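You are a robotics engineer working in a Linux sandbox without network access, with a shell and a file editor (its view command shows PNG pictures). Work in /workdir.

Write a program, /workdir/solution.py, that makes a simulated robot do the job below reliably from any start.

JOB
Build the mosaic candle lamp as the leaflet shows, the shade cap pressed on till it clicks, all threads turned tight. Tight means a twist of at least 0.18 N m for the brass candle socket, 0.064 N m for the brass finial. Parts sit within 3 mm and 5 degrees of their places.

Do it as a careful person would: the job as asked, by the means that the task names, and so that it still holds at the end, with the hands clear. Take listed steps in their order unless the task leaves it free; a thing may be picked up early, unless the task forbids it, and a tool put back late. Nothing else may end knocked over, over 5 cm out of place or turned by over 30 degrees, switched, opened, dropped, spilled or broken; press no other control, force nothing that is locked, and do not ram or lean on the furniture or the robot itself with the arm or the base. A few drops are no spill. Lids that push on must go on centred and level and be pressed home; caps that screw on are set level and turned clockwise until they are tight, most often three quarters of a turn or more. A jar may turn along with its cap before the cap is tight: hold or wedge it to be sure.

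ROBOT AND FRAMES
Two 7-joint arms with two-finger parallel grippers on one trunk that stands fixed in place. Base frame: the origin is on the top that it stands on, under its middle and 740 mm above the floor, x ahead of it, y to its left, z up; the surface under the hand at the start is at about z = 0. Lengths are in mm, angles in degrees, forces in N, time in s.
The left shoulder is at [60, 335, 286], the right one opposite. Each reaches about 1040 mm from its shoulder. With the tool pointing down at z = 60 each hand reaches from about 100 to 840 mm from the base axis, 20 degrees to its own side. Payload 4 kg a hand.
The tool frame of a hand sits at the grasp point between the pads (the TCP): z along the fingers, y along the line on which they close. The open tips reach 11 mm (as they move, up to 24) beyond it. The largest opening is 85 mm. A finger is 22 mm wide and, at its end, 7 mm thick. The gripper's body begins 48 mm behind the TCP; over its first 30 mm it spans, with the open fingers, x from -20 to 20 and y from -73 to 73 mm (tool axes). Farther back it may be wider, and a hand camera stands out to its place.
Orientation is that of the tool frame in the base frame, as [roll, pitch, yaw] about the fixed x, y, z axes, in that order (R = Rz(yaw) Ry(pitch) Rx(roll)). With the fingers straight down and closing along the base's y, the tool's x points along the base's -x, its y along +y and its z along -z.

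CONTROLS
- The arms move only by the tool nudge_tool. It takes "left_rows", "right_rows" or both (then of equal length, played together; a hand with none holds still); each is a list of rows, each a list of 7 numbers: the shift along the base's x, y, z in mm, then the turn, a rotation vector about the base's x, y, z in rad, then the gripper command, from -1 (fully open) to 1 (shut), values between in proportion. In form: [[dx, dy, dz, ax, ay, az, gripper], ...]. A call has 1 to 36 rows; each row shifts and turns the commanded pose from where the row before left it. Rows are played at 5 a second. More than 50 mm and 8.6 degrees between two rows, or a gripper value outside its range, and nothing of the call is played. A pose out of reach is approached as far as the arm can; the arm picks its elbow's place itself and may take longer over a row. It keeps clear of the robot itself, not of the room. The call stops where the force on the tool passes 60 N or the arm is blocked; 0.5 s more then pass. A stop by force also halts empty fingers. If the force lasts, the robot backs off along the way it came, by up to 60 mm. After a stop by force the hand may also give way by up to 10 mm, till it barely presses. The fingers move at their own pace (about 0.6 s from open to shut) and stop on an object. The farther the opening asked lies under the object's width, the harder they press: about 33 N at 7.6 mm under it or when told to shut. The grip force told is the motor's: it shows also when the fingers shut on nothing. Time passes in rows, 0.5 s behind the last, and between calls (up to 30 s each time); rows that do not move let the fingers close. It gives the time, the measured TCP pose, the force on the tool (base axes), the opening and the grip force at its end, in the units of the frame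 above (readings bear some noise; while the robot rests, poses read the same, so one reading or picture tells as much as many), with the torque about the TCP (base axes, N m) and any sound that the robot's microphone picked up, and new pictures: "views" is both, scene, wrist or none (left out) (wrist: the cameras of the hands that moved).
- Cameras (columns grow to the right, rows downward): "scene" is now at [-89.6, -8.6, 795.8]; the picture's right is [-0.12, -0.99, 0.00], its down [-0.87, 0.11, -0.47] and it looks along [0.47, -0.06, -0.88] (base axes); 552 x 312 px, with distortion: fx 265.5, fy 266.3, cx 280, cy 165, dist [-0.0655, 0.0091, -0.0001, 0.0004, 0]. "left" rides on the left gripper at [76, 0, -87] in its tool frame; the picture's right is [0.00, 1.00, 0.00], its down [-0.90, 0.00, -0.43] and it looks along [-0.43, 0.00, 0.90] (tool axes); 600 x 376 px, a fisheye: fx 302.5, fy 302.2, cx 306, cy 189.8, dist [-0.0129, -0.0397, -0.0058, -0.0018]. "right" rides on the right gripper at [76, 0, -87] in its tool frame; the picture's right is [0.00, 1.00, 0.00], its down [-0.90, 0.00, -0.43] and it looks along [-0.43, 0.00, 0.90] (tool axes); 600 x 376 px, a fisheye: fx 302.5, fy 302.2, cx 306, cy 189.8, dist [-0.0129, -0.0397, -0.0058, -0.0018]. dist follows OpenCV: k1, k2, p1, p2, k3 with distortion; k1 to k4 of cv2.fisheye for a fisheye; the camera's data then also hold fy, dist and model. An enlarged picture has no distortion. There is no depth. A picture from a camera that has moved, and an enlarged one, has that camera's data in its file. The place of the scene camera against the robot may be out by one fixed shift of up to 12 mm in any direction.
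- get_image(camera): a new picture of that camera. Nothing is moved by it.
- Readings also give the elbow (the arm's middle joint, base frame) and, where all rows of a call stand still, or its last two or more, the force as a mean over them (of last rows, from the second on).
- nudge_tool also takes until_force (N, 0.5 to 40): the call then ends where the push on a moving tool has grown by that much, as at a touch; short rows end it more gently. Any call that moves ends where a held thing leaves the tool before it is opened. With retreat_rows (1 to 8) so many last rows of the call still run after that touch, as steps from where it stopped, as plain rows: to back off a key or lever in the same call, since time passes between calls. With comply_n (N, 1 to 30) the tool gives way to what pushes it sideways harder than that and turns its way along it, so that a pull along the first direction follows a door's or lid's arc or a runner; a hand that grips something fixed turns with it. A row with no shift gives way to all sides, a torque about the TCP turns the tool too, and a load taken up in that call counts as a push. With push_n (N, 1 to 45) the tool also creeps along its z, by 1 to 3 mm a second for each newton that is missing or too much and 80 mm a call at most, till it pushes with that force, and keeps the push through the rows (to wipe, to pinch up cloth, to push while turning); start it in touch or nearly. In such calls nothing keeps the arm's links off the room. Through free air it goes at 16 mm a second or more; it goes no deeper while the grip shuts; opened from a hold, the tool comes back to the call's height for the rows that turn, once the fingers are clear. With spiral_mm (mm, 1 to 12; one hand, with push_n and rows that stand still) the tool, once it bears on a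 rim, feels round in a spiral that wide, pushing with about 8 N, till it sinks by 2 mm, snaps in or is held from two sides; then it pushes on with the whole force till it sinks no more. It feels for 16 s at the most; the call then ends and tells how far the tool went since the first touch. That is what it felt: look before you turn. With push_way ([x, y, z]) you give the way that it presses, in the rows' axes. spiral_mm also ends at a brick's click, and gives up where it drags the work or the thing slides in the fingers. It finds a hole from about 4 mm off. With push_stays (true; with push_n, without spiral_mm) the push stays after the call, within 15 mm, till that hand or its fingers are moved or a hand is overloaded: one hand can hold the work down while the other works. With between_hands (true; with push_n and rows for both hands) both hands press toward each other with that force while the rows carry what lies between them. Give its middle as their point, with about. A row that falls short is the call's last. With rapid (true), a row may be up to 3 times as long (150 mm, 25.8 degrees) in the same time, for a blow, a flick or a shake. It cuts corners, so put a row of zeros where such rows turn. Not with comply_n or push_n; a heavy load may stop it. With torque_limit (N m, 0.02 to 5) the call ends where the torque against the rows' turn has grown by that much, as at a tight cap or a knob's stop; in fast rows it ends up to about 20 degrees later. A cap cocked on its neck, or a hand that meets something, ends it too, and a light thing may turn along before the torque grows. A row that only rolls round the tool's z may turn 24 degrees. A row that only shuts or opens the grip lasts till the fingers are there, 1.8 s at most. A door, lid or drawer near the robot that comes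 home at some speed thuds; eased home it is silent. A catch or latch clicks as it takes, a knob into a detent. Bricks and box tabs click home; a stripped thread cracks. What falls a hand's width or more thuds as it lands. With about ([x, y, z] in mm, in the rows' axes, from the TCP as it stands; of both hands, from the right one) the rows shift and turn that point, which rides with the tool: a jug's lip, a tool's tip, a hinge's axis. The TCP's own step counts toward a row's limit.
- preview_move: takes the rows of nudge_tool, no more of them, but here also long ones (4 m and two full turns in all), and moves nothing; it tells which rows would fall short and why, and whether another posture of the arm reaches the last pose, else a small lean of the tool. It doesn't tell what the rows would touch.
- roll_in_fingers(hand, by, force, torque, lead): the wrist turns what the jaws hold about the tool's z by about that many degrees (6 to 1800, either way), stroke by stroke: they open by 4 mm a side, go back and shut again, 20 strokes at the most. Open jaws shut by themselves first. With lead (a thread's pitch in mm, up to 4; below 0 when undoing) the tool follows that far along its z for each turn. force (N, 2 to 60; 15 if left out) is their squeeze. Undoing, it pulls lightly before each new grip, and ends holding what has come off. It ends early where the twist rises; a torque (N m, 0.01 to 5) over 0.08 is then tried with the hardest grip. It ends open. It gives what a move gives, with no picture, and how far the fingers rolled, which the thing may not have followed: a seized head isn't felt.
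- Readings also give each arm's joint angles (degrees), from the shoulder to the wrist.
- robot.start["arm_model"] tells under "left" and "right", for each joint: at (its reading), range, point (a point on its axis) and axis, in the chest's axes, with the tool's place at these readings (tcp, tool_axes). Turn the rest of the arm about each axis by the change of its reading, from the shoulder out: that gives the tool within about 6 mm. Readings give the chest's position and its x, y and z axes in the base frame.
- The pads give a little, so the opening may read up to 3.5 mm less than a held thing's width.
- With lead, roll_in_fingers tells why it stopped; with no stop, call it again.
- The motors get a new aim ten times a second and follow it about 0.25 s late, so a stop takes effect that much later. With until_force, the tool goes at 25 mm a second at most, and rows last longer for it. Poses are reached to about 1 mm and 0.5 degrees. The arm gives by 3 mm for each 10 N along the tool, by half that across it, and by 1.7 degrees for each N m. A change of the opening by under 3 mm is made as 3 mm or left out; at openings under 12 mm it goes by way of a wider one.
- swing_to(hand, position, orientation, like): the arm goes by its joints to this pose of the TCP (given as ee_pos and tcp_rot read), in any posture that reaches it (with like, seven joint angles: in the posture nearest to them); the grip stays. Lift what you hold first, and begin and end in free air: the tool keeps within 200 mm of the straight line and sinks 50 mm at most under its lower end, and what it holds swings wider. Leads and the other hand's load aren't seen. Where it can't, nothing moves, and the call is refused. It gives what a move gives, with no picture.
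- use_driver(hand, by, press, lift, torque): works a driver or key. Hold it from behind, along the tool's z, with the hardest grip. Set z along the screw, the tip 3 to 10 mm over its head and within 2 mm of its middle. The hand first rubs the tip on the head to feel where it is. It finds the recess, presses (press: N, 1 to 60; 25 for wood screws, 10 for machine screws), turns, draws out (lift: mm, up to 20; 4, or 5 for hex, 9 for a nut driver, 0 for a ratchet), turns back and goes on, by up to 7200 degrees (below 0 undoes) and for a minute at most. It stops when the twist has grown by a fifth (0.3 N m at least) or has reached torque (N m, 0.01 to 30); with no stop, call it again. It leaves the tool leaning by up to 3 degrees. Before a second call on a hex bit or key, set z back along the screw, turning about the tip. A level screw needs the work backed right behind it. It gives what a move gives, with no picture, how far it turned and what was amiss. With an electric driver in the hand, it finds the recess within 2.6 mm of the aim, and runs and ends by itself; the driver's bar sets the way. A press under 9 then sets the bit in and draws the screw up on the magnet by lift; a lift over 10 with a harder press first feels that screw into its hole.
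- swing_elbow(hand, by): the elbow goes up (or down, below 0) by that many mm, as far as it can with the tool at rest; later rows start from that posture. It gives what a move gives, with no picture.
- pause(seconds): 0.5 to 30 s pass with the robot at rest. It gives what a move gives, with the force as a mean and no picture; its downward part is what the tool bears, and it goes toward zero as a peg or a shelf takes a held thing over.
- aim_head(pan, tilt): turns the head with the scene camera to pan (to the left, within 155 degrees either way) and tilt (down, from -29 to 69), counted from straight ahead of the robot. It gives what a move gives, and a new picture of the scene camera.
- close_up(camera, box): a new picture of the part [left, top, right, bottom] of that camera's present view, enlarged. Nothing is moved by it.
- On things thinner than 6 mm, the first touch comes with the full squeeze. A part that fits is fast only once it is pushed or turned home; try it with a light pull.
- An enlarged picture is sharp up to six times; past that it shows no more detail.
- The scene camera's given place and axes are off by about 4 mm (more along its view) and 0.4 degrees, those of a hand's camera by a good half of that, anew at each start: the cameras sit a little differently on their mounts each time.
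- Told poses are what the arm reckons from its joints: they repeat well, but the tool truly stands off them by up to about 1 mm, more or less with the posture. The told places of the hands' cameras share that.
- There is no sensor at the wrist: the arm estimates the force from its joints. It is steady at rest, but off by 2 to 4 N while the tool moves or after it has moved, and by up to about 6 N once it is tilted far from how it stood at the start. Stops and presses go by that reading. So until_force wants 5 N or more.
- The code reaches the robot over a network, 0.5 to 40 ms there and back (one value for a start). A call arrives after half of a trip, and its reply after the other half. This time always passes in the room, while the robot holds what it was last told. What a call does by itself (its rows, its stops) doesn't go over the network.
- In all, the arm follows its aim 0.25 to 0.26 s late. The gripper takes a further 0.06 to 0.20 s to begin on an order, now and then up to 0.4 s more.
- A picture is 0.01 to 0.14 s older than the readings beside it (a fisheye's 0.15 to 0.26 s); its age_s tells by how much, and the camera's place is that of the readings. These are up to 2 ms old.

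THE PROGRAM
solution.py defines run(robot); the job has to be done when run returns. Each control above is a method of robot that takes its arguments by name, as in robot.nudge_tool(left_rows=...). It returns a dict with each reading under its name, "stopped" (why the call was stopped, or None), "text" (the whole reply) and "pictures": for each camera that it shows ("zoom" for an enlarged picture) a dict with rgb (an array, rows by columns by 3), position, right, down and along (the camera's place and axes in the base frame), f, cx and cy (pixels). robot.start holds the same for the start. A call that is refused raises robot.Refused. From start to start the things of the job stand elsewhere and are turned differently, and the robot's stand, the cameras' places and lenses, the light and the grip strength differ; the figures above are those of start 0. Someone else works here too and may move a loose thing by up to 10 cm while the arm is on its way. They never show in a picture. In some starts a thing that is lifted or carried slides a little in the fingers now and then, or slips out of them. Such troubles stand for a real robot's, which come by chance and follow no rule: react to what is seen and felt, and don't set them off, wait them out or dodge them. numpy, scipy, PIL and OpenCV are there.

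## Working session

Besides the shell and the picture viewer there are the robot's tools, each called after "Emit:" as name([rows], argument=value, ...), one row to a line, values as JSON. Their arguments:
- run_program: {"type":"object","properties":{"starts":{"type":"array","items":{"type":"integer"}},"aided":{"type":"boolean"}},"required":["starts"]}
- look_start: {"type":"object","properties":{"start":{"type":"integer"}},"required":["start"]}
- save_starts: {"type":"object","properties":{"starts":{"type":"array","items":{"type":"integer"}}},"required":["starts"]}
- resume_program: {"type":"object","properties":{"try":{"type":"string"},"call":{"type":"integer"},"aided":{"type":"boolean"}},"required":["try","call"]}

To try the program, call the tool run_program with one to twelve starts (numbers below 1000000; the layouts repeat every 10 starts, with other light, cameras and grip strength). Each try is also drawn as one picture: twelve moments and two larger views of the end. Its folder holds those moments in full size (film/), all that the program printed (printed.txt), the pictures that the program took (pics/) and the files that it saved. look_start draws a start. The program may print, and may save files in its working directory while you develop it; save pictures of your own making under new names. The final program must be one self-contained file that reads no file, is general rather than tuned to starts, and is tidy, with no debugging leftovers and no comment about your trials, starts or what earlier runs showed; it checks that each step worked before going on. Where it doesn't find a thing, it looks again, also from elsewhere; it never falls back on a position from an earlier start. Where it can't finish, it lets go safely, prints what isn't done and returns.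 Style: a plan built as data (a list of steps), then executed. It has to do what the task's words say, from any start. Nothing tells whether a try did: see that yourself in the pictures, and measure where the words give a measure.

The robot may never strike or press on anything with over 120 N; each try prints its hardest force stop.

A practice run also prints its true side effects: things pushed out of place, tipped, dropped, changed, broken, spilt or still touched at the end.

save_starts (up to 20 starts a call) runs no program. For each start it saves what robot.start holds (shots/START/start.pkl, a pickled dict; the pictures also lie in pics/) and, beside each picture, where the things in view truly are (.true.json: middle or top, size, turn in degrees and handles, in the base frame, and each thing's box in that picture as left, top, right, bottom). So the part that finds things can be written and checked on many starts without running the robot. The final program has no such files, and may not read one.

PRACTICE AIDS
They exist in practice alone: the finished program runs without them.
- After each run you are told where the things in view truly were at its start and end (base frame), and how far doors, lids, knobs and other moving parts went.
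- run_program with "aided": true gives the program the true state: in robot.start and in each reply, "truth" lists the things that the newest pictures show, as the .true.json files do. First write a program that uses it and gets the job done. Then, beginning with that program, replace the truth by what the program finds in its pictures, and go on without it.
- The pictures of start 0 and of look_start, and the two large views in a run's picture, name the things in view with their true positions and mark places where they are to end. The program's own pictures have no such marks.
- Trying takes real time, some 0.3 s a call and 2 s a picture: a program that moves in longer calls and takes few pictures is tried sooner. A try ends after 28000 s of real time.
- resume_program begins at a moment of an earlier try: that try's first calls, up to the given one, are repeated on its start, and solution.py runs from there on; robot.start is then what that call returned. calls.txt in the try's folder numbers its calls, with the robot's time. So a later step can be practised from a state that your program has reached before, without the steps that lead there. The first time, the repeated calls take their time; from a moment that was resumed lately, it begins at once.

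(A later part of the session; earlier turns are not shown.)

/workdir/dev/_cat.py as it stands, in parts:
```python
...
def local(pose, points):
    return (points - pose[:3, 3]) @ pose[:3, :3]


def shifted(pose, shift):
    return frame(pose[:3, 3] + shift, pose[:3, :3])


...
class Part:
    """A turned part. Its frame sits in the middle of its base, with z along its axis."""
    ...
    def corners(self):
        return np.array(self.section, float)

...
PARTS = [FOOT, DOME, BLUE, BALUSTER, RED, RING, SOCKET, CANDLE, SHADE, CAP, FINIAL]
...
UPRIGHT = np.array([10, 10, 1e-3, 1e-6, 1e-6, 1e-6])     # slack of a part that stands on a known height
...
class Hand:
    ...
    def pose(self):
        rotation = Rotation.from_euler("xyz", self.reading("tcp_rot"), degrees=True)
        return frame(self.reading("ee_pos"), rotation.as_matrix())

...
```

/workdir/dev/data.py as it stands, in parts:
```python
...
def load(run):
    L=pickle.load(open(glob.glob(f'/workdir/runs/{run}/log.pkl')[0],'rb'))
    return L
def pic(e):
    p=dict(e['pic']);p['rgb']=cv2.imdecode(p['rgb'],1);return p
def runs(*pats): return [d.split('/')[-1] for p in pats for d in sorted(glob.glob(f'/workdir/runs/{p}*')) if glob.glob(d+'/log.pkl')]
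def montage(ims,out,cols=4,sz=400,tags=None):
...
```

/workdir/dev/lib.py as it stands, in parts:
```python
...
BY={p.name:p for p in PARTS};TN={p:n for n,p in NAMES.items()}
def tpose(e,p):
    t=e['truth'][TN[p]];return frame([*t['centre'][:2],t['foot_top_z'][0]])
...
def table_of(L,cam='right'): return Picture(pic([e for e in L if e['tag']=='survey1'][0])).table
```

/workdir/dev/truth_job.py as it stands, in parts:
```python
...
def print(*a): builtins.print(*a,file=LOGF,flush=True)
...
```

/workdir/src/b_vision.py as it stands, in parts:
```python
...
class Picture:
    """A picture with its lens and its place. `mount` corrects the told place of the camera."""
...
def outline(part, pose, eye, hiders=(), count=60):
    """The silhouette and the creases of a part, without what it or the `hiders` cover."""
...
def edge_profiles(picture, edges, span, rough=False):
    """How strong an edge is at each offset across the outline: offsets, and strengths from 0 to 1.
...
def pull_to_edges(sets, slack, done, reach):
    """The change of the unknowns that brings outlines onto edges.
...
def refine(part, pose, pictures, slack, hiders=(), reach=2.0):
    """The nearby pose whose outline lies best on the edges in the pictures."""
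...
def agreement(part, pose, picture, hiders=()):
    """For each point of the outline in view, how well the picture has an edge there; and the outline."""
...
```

```bash
cd /workdir && cat src/c_arm.py
```

```text
# ------------------------------------------------------------------ the arms

FULL_OPENING = 85.0
REACH = 722          # from the shoulder to the wrist, with some to spare
WRIST = 310          # from the wrist to the TCP


class Trouble(Exception):
    """A step did not go as it should."""


def finger_reach(opening):
    """How far the fingertips stand out beyond the TCP."""
    return np.interp(opening, [0, 26, 50, 70, 85], [24, 23.3, 20.5, 16, 11])


def gripper_spheres(opening):
    """Spheres (x, y, z, radius) in the tool frame that cover the gripper, its camera and the wrist."""
    tip, pad, knuckle = finger_reach(opening), opening / 2 + 4, 46 + 0.15 * opening
    finger = [(7, pad, tip - 4, 4), (7, pad + 1, tip - 18, 5), (6, pad + 5, tip - 34, 8), (6, pad + 13, tip - 52, 12),
              (6, knuckle, -52, 14), (6, knuckle, -82, 14), (0, 20, -68, 20)]
    body = [(0, 0, -120, 38), (0, 0, -160, 38), (0, 0, -205, 38), (0, 0, -260, 50), (0, 0, -320, 50),
            (-40, 0, -105, 22), (81, 0, -101, 25), (54, 22, -155, 27), (54, -22, -155, 27)]
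    return np.array([(i * x, j * y, z, r) for x, y, z, r in finger for i in (-1, 1) for j in (-1, 1)] + body)


class Link:
    """The robot, with its latest readings."""

    def __init__(self, robot):
        self.robot, self.readings = robot, dict(robot.start)

    def call(self, control, **arguments):
        try:
            reply = getattr(self.robot, control)(**arguments)
        except self.robot.Refused as refusal:
            raise Trouble(f"{control} was refused: {refusal}") from None
        self.readings.update(reply)
        return reply


class Hand:
    """One arm with its gripper."""

    def __init__(self, link, side):
        self.link, self.side = link, side
        self.sign = 1 if side == "left" else -1
        self.shoulder = np.array([60.0, 335.0 * self.sign, 286.0])
        self.opening = FULL_OPENING
        self.heard = ""
        self.aim = self.pose      # the pose that the motors were last told to hold

    def reading(self, name):
        return np.array(self.link.readings[f"{self.side}_{name}"], float)

    @property
    def pose(self):
        rotation = Rotation.from_euler("xyz", self.reading("tcp_rot"), degrees=True)
        return frame(self.reading("ee_pos"), rotation.as_matrix())

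    @property
    def width(self):
        return float(self.reading("gripper_width"))

    def easy_heading(self, position):
        """The heading that puts the last joint in the middle of its range."""
        x, y = position[:2] - self.shoulder[:2]
        return np.degrees(np.arctan2(y, x)) + 165 * self.sign

    def heading(self, pose):
        """The heading of a tool pose, counted the way that the last joint can turn."""
        middle = self.easy_heading(pose[:3, 3])
        return middle + (np.degrees(np.arctan2(-pose[0, 1], pose[1, 1])) - middle + 180) % 360 - 180

    def reaches(self, pose):
        return 250 < np.linalg.norm(pose[:3, 3] - WRIST * pose[:3, 2] - self.shoulder) < REACH

    def line(self, start, end, pace=40.0):
        """Poses from after `start` to `end`, at most `pace` mm and 8 degrees apart."""
        turn = self.heading(end) - self.heading(start)
        bend = rotvec(spin(UP, -turn) @ end[:3, :3] @ start[:3, :3].T)
        shift = end[:3, 3] - start[:3, 3]
        count = int(max(np.linalg.norm(shift) / pace, np.hypot(turn, np.degrees(np.linalg.norm(bend))) / 8)) + 1
        return [frame(start[:3, 3] + t * shift, spin(UP, t * turn) @ cv2.Rodrigues(t * bend)[0] @ start[:3, :3])
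                for t in np.arange(1, count + 1) / count]

    def follow(self, poses, **options):
        """Plays one row for each pose, at the present opening. Returns why it was stopped, or None."""
        command = 1 - 2 * self.opening / FULL_OPENING
        for first in range(0, len(poses), 36):
            chain = [self.aim, *poses[first:first + 36]]
            rows = [np.r_[b[:3, 3] - a[:3, 3], rotvec(b[:3, :3] @ a[:3, :3].T), command].tolist()
                    for a, b in zip(chain, chain[1:])]
            reply = self.link.call("nudge_tool", **{f"{self.side}_rows": rows}, **options)
            self.heard += str(reply.get("heard") or "")
            self.aim = chain[-1]
            if reply["stopped"] or "push_n" in options or not self.is_at(self.aim, 8, 4):
                self.aim = self.pose
            if reply["stopped"]:
                return reply["stopped"]
        return None

    def move(self, *stations, pace=40.0, **options):
        """Goes along straight lines through the stations. Returns why it was stopped, or None."""
        poses = [self.aim]
        for station in stations:
            poses += self.line(poses[-1], station, pace)
        return self.follow(poses[1:] + poses[-1:], **options)

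    def is_at(self, pose, mm, degrees):
        here = self.pose
        return (np.linalg.norm(here[:3, 3] - pose[:3, 3]) < mm
                and np.linalg.norm(rotvec(here[:3, :3] @ pose[:3, :3].T)) < np.radians(degrees))

    def go(self, *stations, pace=40.0):
        """A move through free air, which has to arrive."""
        stopped = self.move(*stations, pace=pace)
        if not stopped and not self.is_at(stations[-1], 1.5, 1):
            self.aim = self.pose
            stopped = self.move(stations[-1], pace=pace)
        if stopped or not self.is_at(stations[-1], 6, 4):
            raise Trouble(f"the {self.side} hand did not arrive: {stopped or 'it fell short'}")

    def grip(self, opening):
        self.opening = float(np.clip(opening, 0, FULL_OPENING))
        return self.follow([self.aim])

    def swing(self, position, heading, lean, like):
        self.link.call("swing_to", hand=self.side, position=[float(v) for v in position],
                       orientation=[180.0, float(lean), float(heading % 360 - 180)], like=like)
        self.aim = self.pose
        if not self.is_at(tool_pose(position, heading, lean), 10, 5):
            raise Trouble(f"the {self.side} arm did not swing round")


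# ------------------------------------------------------------------ the workplace

POSTS = [((0, 0), 48, 900), ((60, 335), 55, 380), ((60, -335), 55, 330)]    # the mast and the arms' bases


class World:
    """Where things were last seen, and how much room they leave."""

    def __init__(self):
        self.poses = {}
        self.fitted = []      # the parts that sit on the foot
        self.leaflet = None

    def lamp(self, z=0.0):
        """The upright frame on the lamp's axis at that height."""
        return at_height(self.poses[FOOT], z)

    def things(self, without=()):
        poses = {**self.poses, **{part: self.lamp(part.seat) for part in self.fitted}}
        return {part: pose for part, pose in poses.items() if part not in without}

    def clearance(self, tools, spheres, without=(), table=True):
        """The least gap between spheres that ride on these tool poses and everything else."""
        points = np.concatenate([place(tool, spheres[:, :3]) for tool in tools])
        gaps = [part.distance(local(pose, points)) for part, pose in self.things(without).items()]
        gaps += [np.maximum(np.linalg.norm(points[:, :2] - foot, axis=1) - radius, points[:, 2] - top)
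                 for foot, radius, top in POSTS]
        if self.leaflet is not None:
            x, y, z = local(self.leaflet, points).T
            face = (x * LEAFLET_HEIGHT + z * LEAFLET_RAKE) / np.hypot(LEAFLET_HEIGHT, LEAFLET_RAKE)
            gaps.append(np.max([face, -x - LEAFLET_DEPTH, abs(y) - LEAFLET_WIDTH / 2, z - LEAFLET_HEIGHT], axis=0))
        if table:
            gaps.append(points[:, 2])
        return (np.min(gaps, axis=0) - np.tile(spheres[:, 3], len(tools))).min()
```

```bash
cd /workdir && cat dev/truth_job.py dev/data.py dev/lib.py dev/cal.py
```

```text
import pickle,time,builtins
LOGF=open('trace.txt','w')
def print(*a): builtins.print(*a,file=LOGF,flush=True)
TM={}
NAMES={'brass lamp foot':FOOT,'brass dome':DOME,'blue bead':BLUE,'brass baluster':BALUSTER,'red bead':RED,'brass shade ring':RING,'brass candle socket':SOCKET,'short lamp candle':CANDLE,'mosaic lamp shade':SHADE,'brass shade cap':CAP,'brass finial':FINIAL}
def project0(pic,X):
    X=np.asarray(X,float)-pic['position']
    x,y,z=X@np.array(pic['right']),X@np.array(pic['down']),X@np.array(pic['along'])
    if pic.get('model')=='fisheye':
        r=np.hypot(x,y)+1e-9;th=np.arctan2(r,z);k=pic['dist'];d=th*(1+k[0]*th**2+k[1]*th**4+k[2]*th**6+k[3]*th**8)
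        u,v=x/r*d,y/r*d
    else: u,v=x/z,y/z
    return np.stack([pic['cx']+pic['f']*u,pic['cy']+pic.get('fy',pic['f'])*v],-1)
class Spy:
    def __init__(s,robot):
        s.robot=robot;s.start=robot.start;s.Refused=robot.Refused;s.tag=''
    def __getattr__(s,n):
        f=getattr(s.robot,n)
        def g(**k):
            t0=time.time();r=f(**k);e=TM.setdefault(n,[0,0]);e[0]+=1;e[1]+=time.time()-t0
            if n not in('get_image','close_up'):
                h='left' if 'left_rows' in k or k.get('hand')=='left' else 'right'
                extra=[l for l in r['text'].split('\n') if not l.startswith(('stopped','left_','right_','time_s','chest','head pan','left joints allow','right joints allow'))]
                if n=='preview_move': print('   preview',r['text'])
                else: print('  ',r['time_s'],n[:5],h[0],r[h+'_ee_pos'],r[h+'_tcp_rot'],'F',r[h+'_force'],'Tz',r[h+'_ft_torque'][2],'w',r[h+'_gripper_width'],r[h+'_grip_force'],'q',np.round(r[h+'_joint angles']).astype(int).tolist(),'el',int(r[h+'_elbow'][2]),r['stopped'] or '',extra or '')
            return r
        return g
class Job:
    def __init__(s,robot):
        s.link=Link(Spy(robot));s.right=Hand(s.link,'right');s.left=Hand(s.link,'left');s.w=World();s.log=[];s.T={};s.wide=None
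        s.take(robot.start)
    def take(s,r):
        for t in r['truth']:
            if 'tilt' not in t: continue
            old=s.T.get(t['name']);s.T[t['name']]=t
            if t['name']=='leaflet':
                a=t['yaw']-90;s.w.leaflet=frame(np.r_[t['centre'][:2],0]+spin(UP,a)[:,0]*96.5,spin(UP,a))
            elif t['name'] in NAMES:
                p=NAMES[t['name']];s.w.poses[p]=frame([*t['centre'][:2],t['foot_top_z'][0]]);s.T[p]=t
            if old and (np.abs(np.subtract(old['centre'],t['centre'])).max()>1.5 or abs(old['tilt']-t['tilt'])>1): print('CHANGE',t['name'],old['centre'],'->',t['centre'],'tilt',t['tilt'])
    def rec(s,tag,p,r):
        q=dict(p);q['rgb']=cv2.imencode('.png',p['rgb'])[1]
        s.log.append(dict(tag=tag,pic=q,tool=s.right.pose,width=s.right.width,truth={k:v for k,v in s.T.items() if isinstance(k,str)}))
    def shot(s,tag,cam='right'):
        r=s.link.call('get_image',camera=cam);s.take(r);s.wide=r['pictures'][cam];s.rec(tag,s.wide,r)
    def zoom(s,tag,X,rad,cam='right'):
        c=project0(s.wide,X);r=s.wide['f']*rad/np.linalg.norm(X-np.array(s.wide['position']));H,W=s.wide['rgb'].shape[:2]
        box=[int(max(0,c[0]-r)),int(max(0,c[1]-r)),int(min(W,c[0]+r)),int(min(H,c[1]+r))]
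        if box[2]-box[0]<10 or box[3]-box[1]<10: return
        r=s.link.call('close_up',camera=cam,box=box);s.take(r);s.rec(tag,r['pictures']['zoom'],r)
    def travel(s,end,held=None,rel=None,opening=None):
        h=s.right;sp=gripper_spheres(h.width if opening is None else max(h.width,opening))
        if opening is not None: h.opening=opening
        if held is not None: sp=np.vstack([sp,np.c_[place(rel,held.spheres[:,:3]),held.spheres[:,3]]])
        start=h.aim;best=None
        def raised(p,z):
            z=max(z,p[2,3])
            while z>p[2,3] and not h.reaches(at_height(p,z)): z-=10
            return at_height(p,max(z,p[2,3]))
        for lift in np.arange(min(start[2,3],end[2,3])+(30 if held else 0),480,25):
            a,b=raised(start,lift),raised(end,lift)
            c=s.w.clearance([a]+h.line(a,b,12),sp,[held])
            if best is None or c>best[0]: best=c,a,b
            if c>20: break
        print('travel clear %.0f z %.0f %.0f'%(best[0],best[1][2,3],best[2][2,3]))
        h.go(*[p for p in best[1:] if not np.allclose(p,start) and not np.allclose(p,end)],end)
    def plan(s,part):
        h=s.right;p=s.w.poses[part][:3,3];best=None;opening=min(85,part.width+22);sp=gripper_spheres(opening)
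        mid=h.easy_heading(p)
        for hd in mid+np.arange(-120,121,10):
            g=tool_pose([p[0],p[1],part.grasp],hd)
            c=s.w.clearance([shifted(g,UP*z) for z in range(0,100,10)],sp,[part],table=False)
            sc=min(c,25)-.05*abs(hd-mid)
            if best is None or sc>best[0]: best=sc,c,g,hd-mid
        print('grasp',part.name,'clear %.0f dh %.0f'%(best[1],best[3]))
        return best[2],opening
    def pick(s,part):
        h=s.right
        for k in range(4):
            if s.T[part]['tilt']>10: raise Trouble('lying '+part.name)
            g,op=s.plan(part);was=s.w.poses[part]
            top=part.grasp+100
            while not h.reaches(at_height(g,top)) and top>part.grasp+40: top-=10
            s.travel(at_height(g,top),opening=op)
            s.shot('hover:'+part.name)
            if apart(was,s.w.poses[part])>4: continue
            s.zoom('hoverz:'+part.name,was[:3,3]+UP*part.height/2,max(part.radius,part.height/2)*1.3+10)
            h.go(shifted(g,UP*40))
            if h.move(g,pace=6,until_force=8): print('BUMP')
            s.shot('grasp:'+part.name)
            if apart(was,s.w.poses[part])>4:
                h.go(at_height(g,top));continue
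            h.grip(0)
            s.zoom('gripz:'+part.name,was[:3,3]+UP*part.height/2,np.hypot(part.radius,part.height/2)+14)
            return np.linalg.inv(h.pose)@s.w.poses[part]
        raise Trouble('pick')
    def bring(s,part):
        h=s.right
        for k in range(3):
            rel=s.pick(part)
            part.entry+=7*(part in(CANDLE,SHADE))*(k==0);tool=tool_pose([*s.w.poses[FOOT][:2,3],part.entry+part.grasp+10],h.easy_heading(s.w.poses[FOOT][:3,3]))
            try: s.travel(tool,part,rel)
            except Trouble as e:
                print('LOST',part.name,e);s.shot('lost:'+part.name);s.link.call('pause',seconds=3);s.shot('lost2:'+part.name)
                h.go(at_height(h.pose,max(h.pose[2,3],220 if part is not FINIAL else 320)));h.grip(85);s.shot('lost3:'+part.name);s.shot('lost4:'+part.name,'scene')
                print(s.T[part]);continue
            s.shot('held:'+part.name)
            s.zoom('heldz:'+part.name,place(h.pose@rel,UP*part.height/2),np.hypot(part.radius,part.height/2)+14)
            off=s.w.poses[part][:3,3]-(h.pose@rel)[:3,3]
            print('INHAND',part.name,np.round(off@h.pose[:3,:3],1),'tilt',s.T[part]['tilt'],'w',h.width)
            tool=shifted(tool,np.r_[s.w.poses[FOOT][:2,3]-tool[:2,3],0])
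            if np.abs(off).max()>1.4: tool=shifted(tool,-off)
            if h.move(tool): print('STOP');continue
            return tool
        raise Trouble('bring')
    def check(s,part):
        h=s.right;h.go(at_height(h.pose,max(part.seat+part.grasp+50,175)));s.shot('on:'+part.name)
        s.zoom('onz:'+part.name,s.w.lamp(part.seat+part.height/2)[:3,3],np.hypot(part.radius,part.height/2)+20)
        z=s.T[part]['foot_top_z'][0];print('SEAT',part.name,z,part.seat,s.T[part]['tilt'])
        if abs(z-part.seat)>9: raise Trouble('not seated '+part.name)
        s.w.fitted.append(part)
    def drop_on(s,part):
        h=s.right;tool=s.bring(part)
        goal=max(part.seat-3,94-part.grasp)
        st=h.move(shifted(tool,UP*(goal-part.entry-10)),pace=4,until_force=6)
        z=h.pose[2,3]-tool[2,3]+part.entry+10;print('DOWN',part.name,round(z,1),goal)
        if part is CAP:
            h.heard=''
            for i in range(12):
                h.move(shifted(h.aim,-1*UP))
                if 'snap' in h.heard: break
        if z>max(goal,part.seat)+10:
            s.zoom('jam:'+part.name,s.w.lamp(z+part.height/2)[:3,3],50);print('JAM')
            h.follow([h.aim]*3,push_n=8,spiral_mm=4)
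            st=h.move(at_height(h.pose,tool[2,3]+goal-part.entry-10),pace=4,until_force=6)
        h.grip(part.width+16);s.check(part)
    def screw(s,part,pitch):
        h=s.right;tool=s.bring(part);axis=s.w.lamp()[:3,3]
        h.move(shifted(tool,-UP*17),pace=2,until_force=5);z=h.pose[2,3];print('DOWN',part.name,z-part.grasp)
        total=0
        for k in range(12):
            mid=h.easy_heading(axis);h0=h.heading(h.pose);D=12 if part is SOCKET else 10
            n=int((h0-(mid-155))/D);a0=h.aim
            st=h.follow([shifted(turned(a0,spin(a0[:3,2],D*i),a0[:3,3]),-UP*pitch*D*i/360) for i in range(1,n+1)],torque_limit=.3)
            total+=h0-h.heading(h.pose);print('STROKE',k,round(total),st)
            h.grip(part.width+12)
            s.shot('screw:'+part.name) if k%3==0 else None
            s.zoom('screwz:'+part.name,s.w.lamp(part.seat+3+part.height/2)[:3,3],np.hypot(part.radius,part.height/2)+14) if k%3==0 else None
            print('  ',s.T[part]['foot_top_z'],s.T[part]['tilt'],s.T[part]['yaw'],'foot',s.T[FOOT]['yaw'],s.T[FOOT]['centre'])
            if True or total>6.6*360 or (st and total>5.8*360): break
            mid=h.easy_heading(axis)
            n=int((mid+155-h.heading(h.pose))/D);a0=h.aim
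            h.follow([turned(a0,spin(a0[:3,2],-D*i),a0[:3,3]) for i in range(1,n+1)])
            zz=max(part.seat,z-part.grasp+1-pitch*total/360)+part.grasp
            goal=tool_pose([*s.w.lamp()[:2,3],zz],mid+155);h.move(goal)
            if part is FINIAL and k==1: s.hold()
            h.grip(0)
        if 0:
            l=s.left;l.grip(85);l.go(shifted(l.pose,[0,250,40]))
        s.check(part)
    def hold(s):
        l=s.left;a=s.w.lamp(241)[:3,3]
        l.swing([450,250,320],-90,90,[-29,45,-6,110,-66,97,-24])
        l.go(tool_pose(a+[0,120,0],-90,90));l.move(tool_pose(a,-90,90),pace=5,until_force=8);l.grip(0)
    def run(s):
        l,h=s.left,s.right
        s.shot('start','scene')
        for x in (l,h):
            p=x.pose;x.go(at_height(p,380))
        l.swing([400,480,400],90,0,[-20,20,-20,85,10,80,70])
        h.swing([470,-220,400],-138,0,[0,25,-25,80,12,80,10])
        s.shot('scene','scene')
        for i,(x,y) in enumerate([(500,-260),(290,20)]):
            h.go(tool_pose([x,y,370],-138));s.shot('survey%d'%i)
            for p in PARTS:
                c=s.w.poses[p][:3,3]
                if (c[0]-c[1]>560)==(i==0): s.zoom('surveyz:'+p.name,c+UP*min(p.height,60)/2,max(p.radius*1.5,50))
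        f=s.w.poses[FOOT][:3,3];mid=h.easy_heading(f)
        for i,(dh,z) in enumerate([(100,260),(0,190),(-100,260)]):
            s.travel(tool_pose(f+UP*z,mid+dh));s.shot('cal%d'%i);s.zoom('calz%d'%i,s.w.poses[FOOT][:3,3],75)
        for p in (DOME,BLUE,BALUSTER,RED,RING): s.drop_on(p)
        s.screw(SOCKET,1.25)
        for p in (CANDLE,SHADE,CAP): s.drop_on(p)
        s.screw(FINIAL,1.0)
def run(robot):
    j=Job(robot)
    try: j.run()
    except Trouble as e:
        print('TROUBLE',e);j.shot('end');j.shot('ends','scene')
    finally: print(TM);pickle.dump(j.log,open('log.pkl','wb'))
import pickle,glob,cv2,numpy as np,re
def load(run):
    L=pickle.load(open(glob.glob(f'/workdir/runs/{run}/log.pkl')[0],'rb'))
    return L
def pic(e):
    p=dict(e['pic']);p['rgb']=cv2.imdecode(p['rgb'],1);return p
def runs(*pats): return [d.split('/')[-1] for p in pats for d in sorted(glob.glob(f'/workdir/runs/{p}*')) if glob.glob(d+'/log.pkl')]
def montage(ims,out,cols=4,sz=400,tags=None):
    R=[];h=max(int(i.shape[0]*sz/i.shape[1]) for i in ims);h=min(h,sz)
    for k,im in enumerate(ims):
        s=min(sz/im.shape[1],h/im.shape[0]); im=cv2.resize(im,None,fx=s,fy=s,interpolation=cv2.INTER_AREA if s<1 else cv2.INTER_CUBIC)
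        if im.ndim==2: im=np.dstack([im]*3)
        c=np.zeros((h,sz,3),np.uint8); c[:im.shape[0],:im.shape[1]]=im[:h,:sz]
        if tags: cv2.putText(c,str(tags[k]),(3,14),0,.45,(255,255,0),1)
        R.append(c)
    while len(R)%cols: R.append(np.zeros_like(R[0]))
    cv2.imwrite('/workdir/pics/'+out,np.vstack([np.hstack(R[i:i+cols]) for i in range(0,len(R),cols)])[...,::-1])
import sys,types
def build(*files):
    m=types.ModuleType('sol');sys.modules['sol']=m
    exec(compile(''.join(open('/workdir/src/'+f).read() for f in files),'/workdir/dev/_cat.py','exec'),m.__dict__)
    open('/workdir/dev/_cat.py','w').write(''.join(open('/workdir/src/'+f).read() for f in files))
    return m
import glob,os
build(*sorted(os.path.basename(f) for f in glob.glob('/workdir/src/?_*.py')))
from sol import *
from data import *
NAMES={'brass lamp foot':FOOT,'brass dome':DOME,'blue bead':BLUE,'brass baluster':BALUSTER,'red bead':RED,'brass shade ring':RING,'brass candle socket':SOCKET,'short lamp candle':CANDLE,'mosaic lamp shade':SHADE,'brass shade cap':CAP,'brass finial':FINIAL}
BY={p.name:p for p in PARTS};TN={p:n for n,p in NAMES.items()}
def tpose(e,p):
    t=e['truth'][TN[p]];return frame([*t['centre'][:2],t['foot_top_z'][0]])
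def draw(P,part,pose,hiders=(),im=None,size=None):
    if im is None: im=np.clip(P.rgb*1.25,0,255).astype(np.uint8).copy()
    a,e=agreement(part,pose,P,hiders)
    for uv,q,o in zip(P.project(e.points),a,e.outer):
        cv2.circle(im,tuple(np.rint(uv*8).astype(int)),16 if o else 11,(0,255,0) if q>.5 else (255,0,255),-1,shift=3)
    return im
def table_of(L,cam='right'): return Picture(pic([e for e in L if e['tag']=='survey1'][0])).table
from lib import *
M={}
for r in runs('018','019','020'):
    L=load(r);tb=table_of(L)
    E=[e for e in L if e['tag'].startswith('calz')];Ps=[Picture(pic(e),table=tb) for e in E]
    T=tpose(E[0],FOOT)
    f0=np.mean([refine(FOOT,scan_table(FOOT,T,P,8,1.5)[1],[P],UPRIGHT) for P in Ps],0)
    m,f=calibrate(Ps,f0);M[r]=m
    res=[]
    for e in L:
        if e['tag'].startswith(('hoverz','surveyz')):
            p=BY[e['tag'].split(':')[1]];P=Picture(pic(e),m,tb);T2=tpose(e,p)
            if e['truth'][TN[p]]['tilt']>3: continue
            res.append((refine(p,T2,[P],UPRIGHT)-T2)[:2,3])
    for P in Ps: P.pose=P.told@m
    print(r,'t',m[:3,3].round(1),'w',np.degrees(rotvec(m[:3,:3])).round(2),'foot',(f-T)[:2,3].round(1),'each',[ (refine(FOOT,f,[P],UPRIGHT)-f)[:2,3].round(2).tolist() for P in Ps],'parts',np.mean(res,0).round(1),np.std(res,0).round(2))
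pickle.dump(M,open('mounts.pkl','wb'))
```

```bash
cd /workdir/dev && nproc && free -g | head -2 && python -c "
from lib import *
L=load('020_start3')
print([e['tag'] for e in L])
E=[e for e in L if e['tag'] in('scene','survey0','survey1','hover:dome','held:dome','on:dome','grasp:dome','held:shade','held:finial')]
montage([pic(e)['rgb'] for e in E],'m.png',3,600,[e['tag'] for e in E])
"
```

```text
2
               total        used        free      shared  buff/cache   available
Mem:               3           0           2           0           0           3
['start', 'scene', 'survey0', 'surveyz:dome', 'surveyz:baluster', 'surveyz:red bead', 'surveyz:candle', 'surveyz:shade cap', 'survey1', 'surveyz:foot', 'surveyz:blue bead', 'surveyz:shade ring', 'surveyz:candle socket', 'surveyz:shade', 'surveyz:finial', 'cal0', 'calz0', 'cal1', 'calz1', 'cal2', 'calz2', 'hover:dome', 'hoverz:dome', 'grasp:dome', 'gripz:dome', 'held:dome', 'heldz:dome', 'jam:dome', 'on:dome', 'onz:dome', 'hover:blue bead', 'hoverz:blue bead', 'grasp:blue bead', 'gripz:blue bead', 'held:blue bead', 'heldz:blue bead', 'on:blue bead', 'onz:blue bead', 'hover:baluster', 'hoverz:baluster', 'grasp:baluster', 'gripz:baluster', 'held:baluster', 'heldz:baluster', 'on:baluster', 'onz:baluster', 'hover:red bead', 'hoverz:red bead', 'grasp:red bead', 'gripz:red bead', 'held:red bead', 'heldz:red bead', 'on:red bead', 'onz:red bead', 'hover:shade ring', 'hoverz:shade ring', 'grasp:shade ring', 'gripz:shade ring', 'held:shade ring', 'heldz:shade ring', 'on:shade ring', 'onz:shade ring', 'hover:candle socket', 'hoverz:candle socket', 'grasp:candle socket', 'gripz:candle socket', 'held:candle socket', 'heldz:candle socket', 'screw:candle socket', 'screwz:candle socket', 'on:candle socket', 'onz:candle socket', 'hover:candle',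 'hoverz:candle', 'grasp:candle', 'gripz:candle', 'held:candle', 'heldz:candle', 'jam:candle', 'on:candle', 'onz:candle', 'hover:shade', 'hoverz:shade', 'grasp:shade', 'gripz:shade', 'held:shade', 'heldz:shade', 'on:shade', 'onz:shade', 'hover:shade cap', 'hoverz:shade cap', 'grasp:shade cap', 'gripz:shade cap', 'lost:shade cap', 'lost2:shade cap', 'lost3:shade cap', 'lost4:shade cap', 'end', 'ends']
```

View /workdir/pics/m.png

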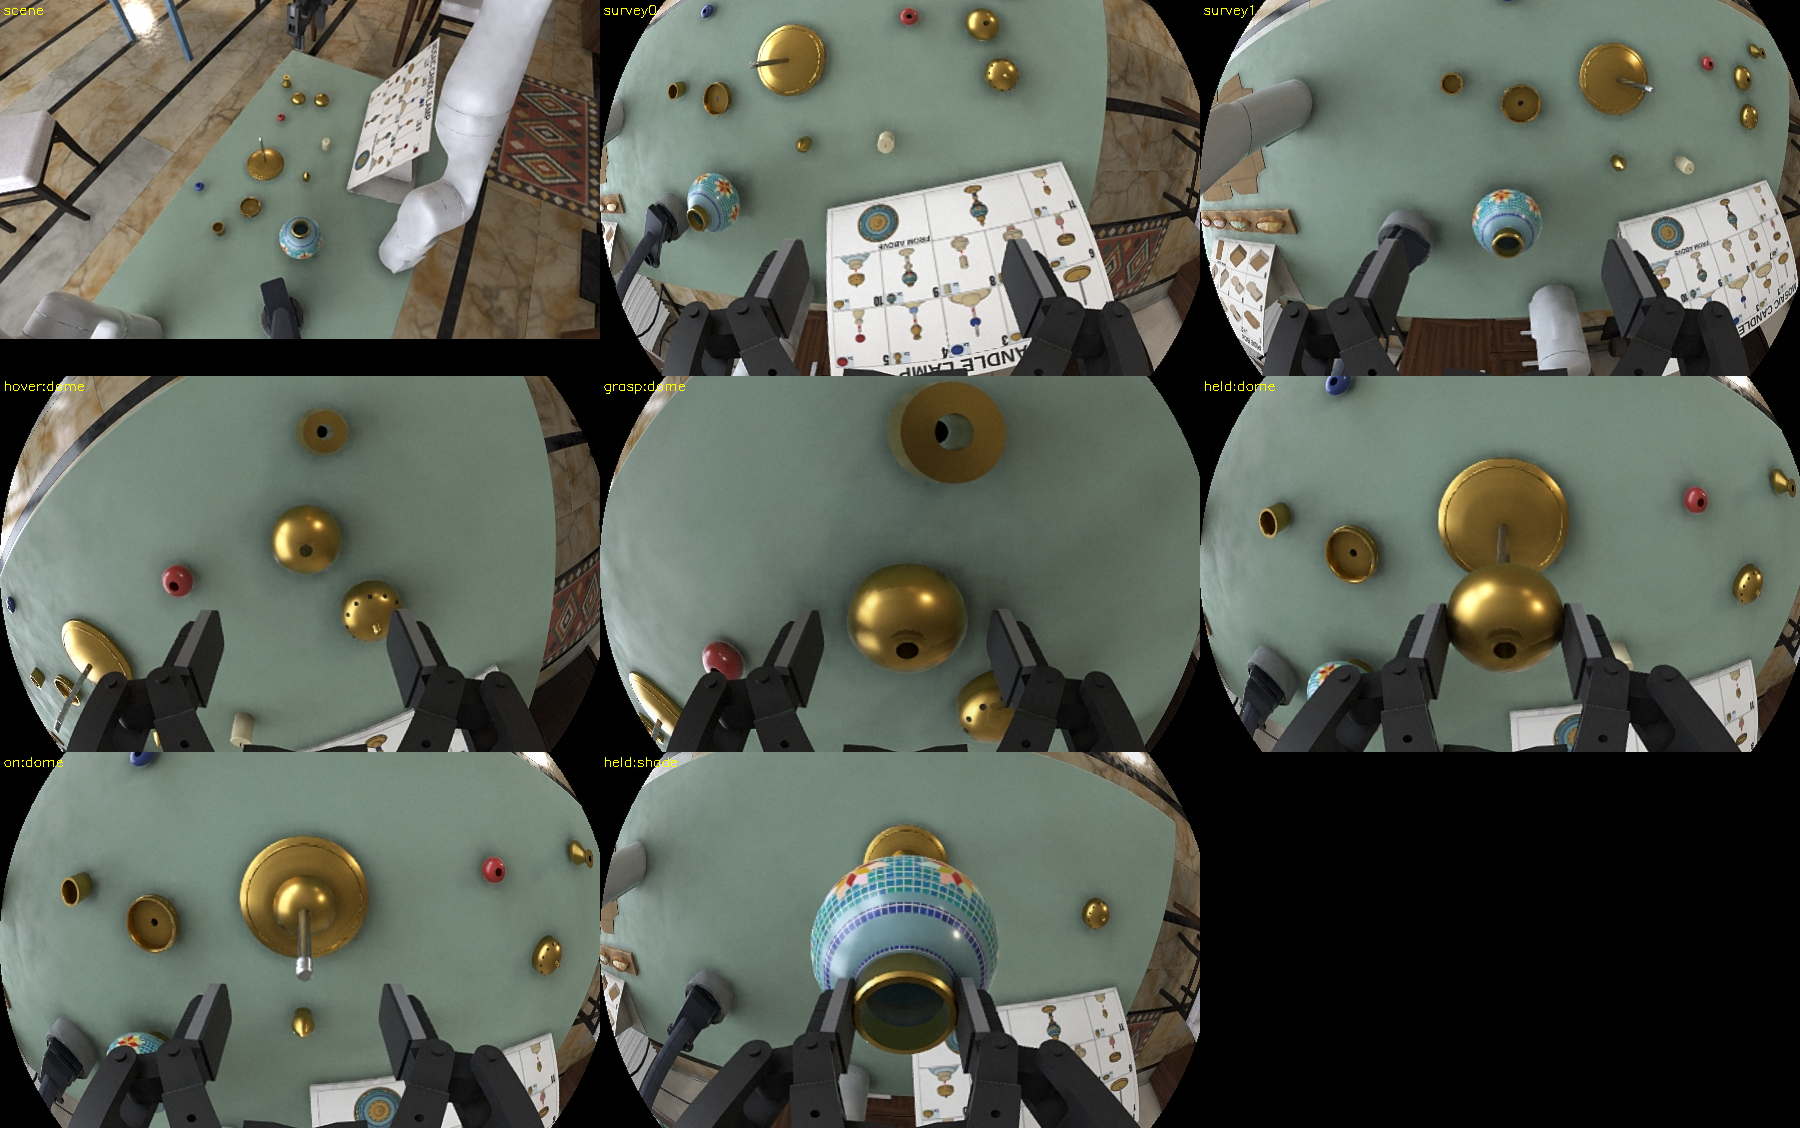

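```bash
cd /workdir/dev && cat > ba.py <<'EOF'
from lib import *
import sys
M=pickle.load(open('mounts.pkl','rb'))
def collect():
    D={p.name:[] for p in PARTS}
    for r in runs('018','019','020'):
        L=load(r);tb=table_of(L)
        for e in L:
            k=e['tag'].split(':')
            if k[0].startswith('calz'): k=['calz','foot']
            if k[0] in('hoverz','surveyz','gripz','calz','onz'):
                p=BY[k[1]]
                if e['truth'][TN[p]]['tilt']>2: continue
                D[p.name].append((r,k[0],e,M[r],tb))
    return D
def corner_rates(part,pose,ed):
    q=local(pose,ed.points);r=np.hypot(q[:,0],q[:,1]);rz=np.c_[r,q[:,2]]
    C=part.corners;S=np.roll(C,-1,0)-C
    t=np.clip(((rz[:,None]-C)*S).sum(-1)/(S*S).sum(-1),0,1)
    d=np.linalg.norm(rz[:,None]-C-t[...,None]*S,axis=-1);i=d.argmin(1);t=t[np.arange(len(i)),i]
    n=ed.normals@pose[:3,:3];nr=(n[:,:2]*q[:,:2]).sum(1)/(r+1e-9);g=np.c_[nr,n[:,2]]
    R=np.zeros((len(i),len(C),2));R[np.arange(len(i)),i]+=g*(1-t)[:,None];R[np.arange(len(i)),(i+1)%len(C)]+=g*t[:,None]
    return R.reshape(len(i),-1)
def adjust(part,items,reaches=(1,.7,.5,.4,.3)):
    Ps=[];Ts=[]
    for r,k,e,m,tb in items:
        P=Picture(pic(e),m,tb);P.features;P.rgb=None;Ps.append(P);Ts.append(refine(part,tpose(e,part),[P],UPRIGHT))
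    C0=part.corners.copy();n=C0.size;sl=np.full(C0.shape,.5);sl[C0[:,0]==0,0]=1e-3;sl[C0[:,1]==0,1]=1e-3
    slack=np.r_[sl.ravel(),np.full(2*len(Ps),5.)];done=np.zeros(len(slack));cur=part
    sc=lambda p:np.mean([agreement(p,T,P)[0].mean() for P,T in zip(Ps,Ts)])
    s0=sc(part)
    for reach in reaches:
        sets=[]
        for j,(P,T) in enumerate(zip(Ps,Ts)):
            ed=outline(cur,T,P.eye,count=90);R=np.zeros((len(ed.points),len(slack)));R[:,:n]=corner_rates(cur,T,ed);R[:,n+2*j:n+2*j+2]=ed.normals[:,:2]
            sets.append((*edge_profiles(P,ed,2.5*reach+.5),R))
        ch=pull_to_edges(sets,slack,done,reach);done+=ch
        Ts=[shifted(T,np.r_[ch[n+2*j:n+2*j+2],0]) for j,T in enumerate(Ts)]
        C=C0+done[:n].reshape(-1,2);C[C0[:,0]==0,0]=0
        cur=Part(part.name,part.colour,C.tolist())
    print(part.name,len(Ps),'agree %.3f -> %.3f'%(s0,sc(cur)));print('   ',[tuple(c) for c in cur.corners.round(1).tolist()])
    return cur
if __name__=='__main__':
    D=collect();rng=np.random.default_rng(0)
    for p in PARTS:
        if len(sys.argv)>1 and p.name not in sys.argv[1:]: continue
        it=[x for x in D[p.name] if x[1]!='onz'];it=[it[i] for i in rng.permutation(len(it))[:36]]
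        adjust(p,it)
EOF
time python ba.py
```

```text
foot 36 agree 0.763 -> 0.895
    [(0.0, 0.0), (57.2, 0.0), (58.0, 5.6), (56.5, 7.0), (51.2, 10.5), (51.2, 10.6), (40.0, 15.0), (26.0, 18.0), (4.0, 17.5), (4.0, 134.1), (3.3, 135.9), (0.0, 136.0)]
dome 36 agree 0.713 -> 0.756
    [(4.9, 1.6), (6.0, 0.0), (25.9, -0.0), (24.5, 9.6), (19.4, 16.7), (8.0, 24.0), (4.4, 24.4)]
blue bead 36 agree 0.799 -> 0.863
    [(4.4, 1.8), (6.0, 0.0), (7.0, -0.0), (11.1, 1.4), (12.5, 4.9), (13.4, 9.0), (12.6, 13.3), (10.5, 16.1), (7.0, 18.0), (4.4, 18.2)]
baluster 36 agree 0.819 -> 0.880
    [(4.4, 1.5), (6.0, -0.0), (9.9, 0.0), (15.8, 10.3), (16.6, 16.7), (7.7, 30.9), (7.5, 37.0), (11.6, 40.8), (12.0, 44.7), (4.4, 44.8)]
red bead 36 agree 0.781 -> 0.863
    [(4.3, 1.8), (6.0, 0.0), (7.0, -0.0), (10.8, 1.6), (12.4, 4.9), (13.5, 9.4), (12.6, 13.0), (10.5, 16.2), (7.0, 18.0), (4.4, 17.8)]
shade ring 36 agree 0.661 -> 0.788
    [(4.8, 0.8), (6.0, -0.0), (28.0, 0.0), (29.0, 1.0), (29.4, 15.2), (26.8, 13.1), (26.5, 3.0), (4.4, 4.1)]
candle socket 36 agree 0.642 -> 0.757
    [(0.0, 12.0), (4.0, 12.0), (4.0, 1.5), (5.5, 0.0), (15.5, 0.0), (16.6, 29.2), (13.0, 28.0), (12.5, 14.9), (0.0, 15.0)]
candle 36 agree 0.886 -> 0.903
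    [(0.0, 0.0), (10.5, -0.0), (12.1, 2.0), (12.0, 37.6), (0.0, 38.0)]
shade 36 agree 0.694 -> 0.779
    [(19.8, -0.0), (24.0, -0.0), (24.0, 14.0), (24.0, 14.6), (30.5, 18.1), (36.4, 22.3), (41.6, 27.3), (46.0, 32.9), (49.9, 38.8), (52.6, 45.3), (53.8, 52.4), (54.0, 58.8), (53.3, 65.5), (51.3, 72.6), (48.3, 78.5), (45.1, 84.8), (41.1, 90.6), (35.6, 95.3), (29.6, 99.5), (23.0, 102.8), (21.3, 102.7), (21.8, 117.9), (19.3, 117.3)]
shade cap 36 agree 0.806 -> 0.814
    [(0.0, 13.0), (22.5, 11.0), (23.0, 0.0), (25.8, 0.0), (26.0, 13.3), (25.3, 15.0), (20.8, 22.3), (8.5, 27.3), (2.0, 26.9), (2.1, 37.1), (0.0, 36.0)]
finial 36 agree 0.770 -> 0.858
    [(0.0, 10.0), (3.0, 10.0), (3.0, 1.5), (4.5, 0.0), (9.8, 0.0), (9.9, 11.2), (11.5, 15.3), (12.3, 20.6), (1.1, 39.1), (0.0, 39.0)]
real	0m32.237s
user	0m38.146s
sys	0m1.215s
```

```bash
cd /workdir/dev && python -c "
from lib import *
L=load('020_start4')
E=[e for e in L if e['tag'].startswith('gripz')]+[e for e in L if e['tag'] in('hoverz:shade ring','hoverz:candle socket')]
montage([np.clip(pic(e)['rgb']*1.4,0,255).astype(np.uint8) for e in E],'m.png',4,450,[e['tag'] for e in E])
L=pickle.load(open('/workdir/runs/007_start0/log.pkl','rb'))
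print([l[0] for l in L])
"
```

```text
['l', 'dome_own', 'dome_ownz', 'dome_side', 'dome_under', 'red_own', 'red_ownz', 'red_side', 'red_under', 'baluster_own', 'baluster_ownz', 'baluster_side', 'baluster_under', 'cap_own', 'cap_ownz', 'cap_side', 'cap_under', 'candle_own', 'candle_ownz', 'candle_side', 'candle_under', 'finial_own', 'finial_ownz', 'finial_side', 'finial_under', 'ring_own', 'ring_ownz', 'ring_side', 'ring_under', 'blue_own', 'blue_ownz', 'blue_side', 'blue_under', 'socket_own', 'socket_ownz', 'socket_side', 'socket_under', 'shade_own', 'shade_ownz', 'shade_side', 'shade_under']
```

View /workdir/pics/m.png

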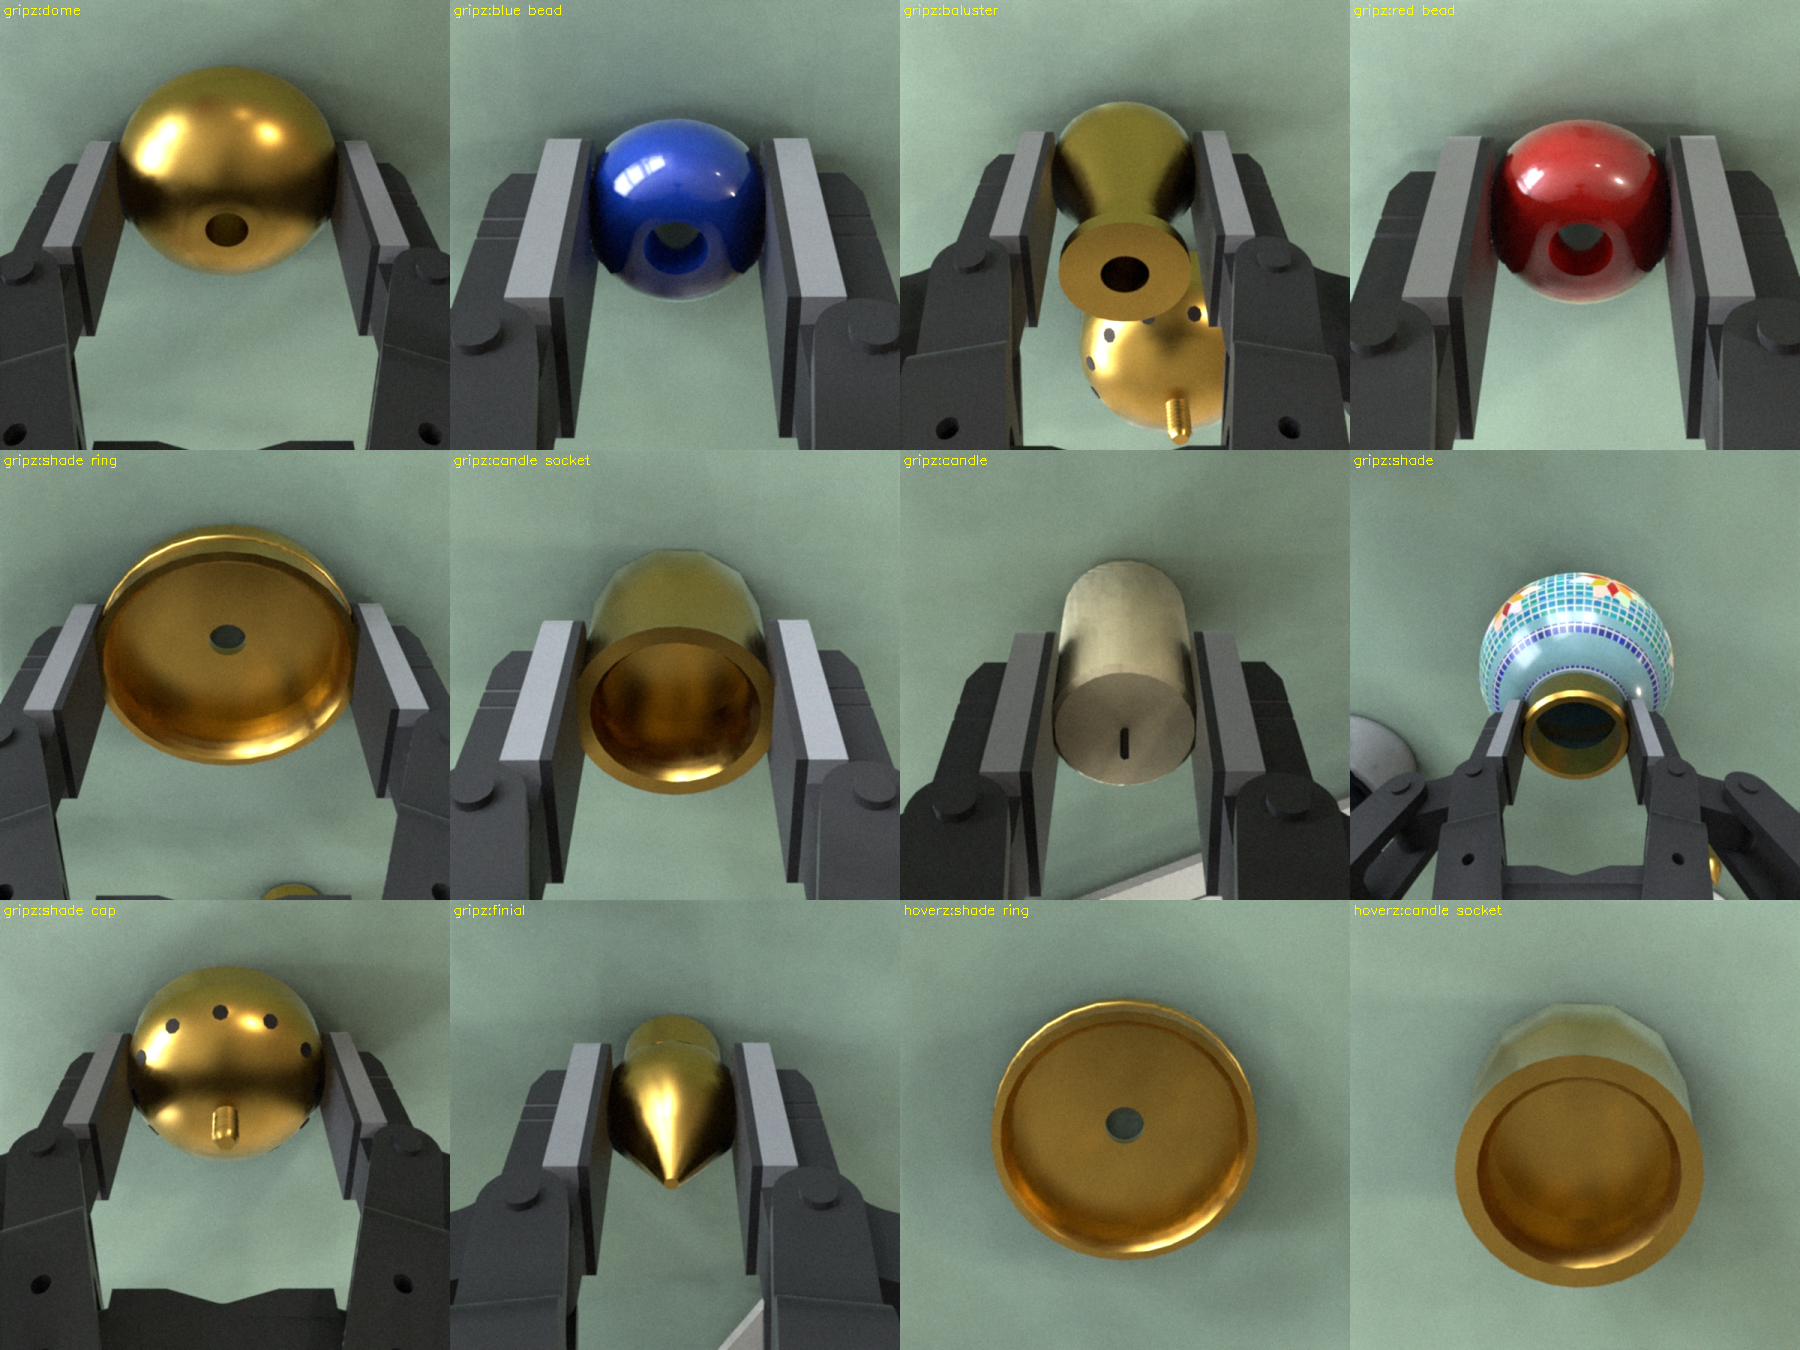

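```bash
cd /workdir/dev && python -c "
from lib import *
L=pickle.load(open('/workdir/runs/007_start0/log.pkl','rb'))
E=[l for l in L if l[0].endswith(('side','under'))]
montage([np.clip(l[1]['rgb']*1.4,0,255).astype(np.uint8) for l in E],'m.png',6,330,[l[0] for l in E])
"
```

```text
(no output)
```

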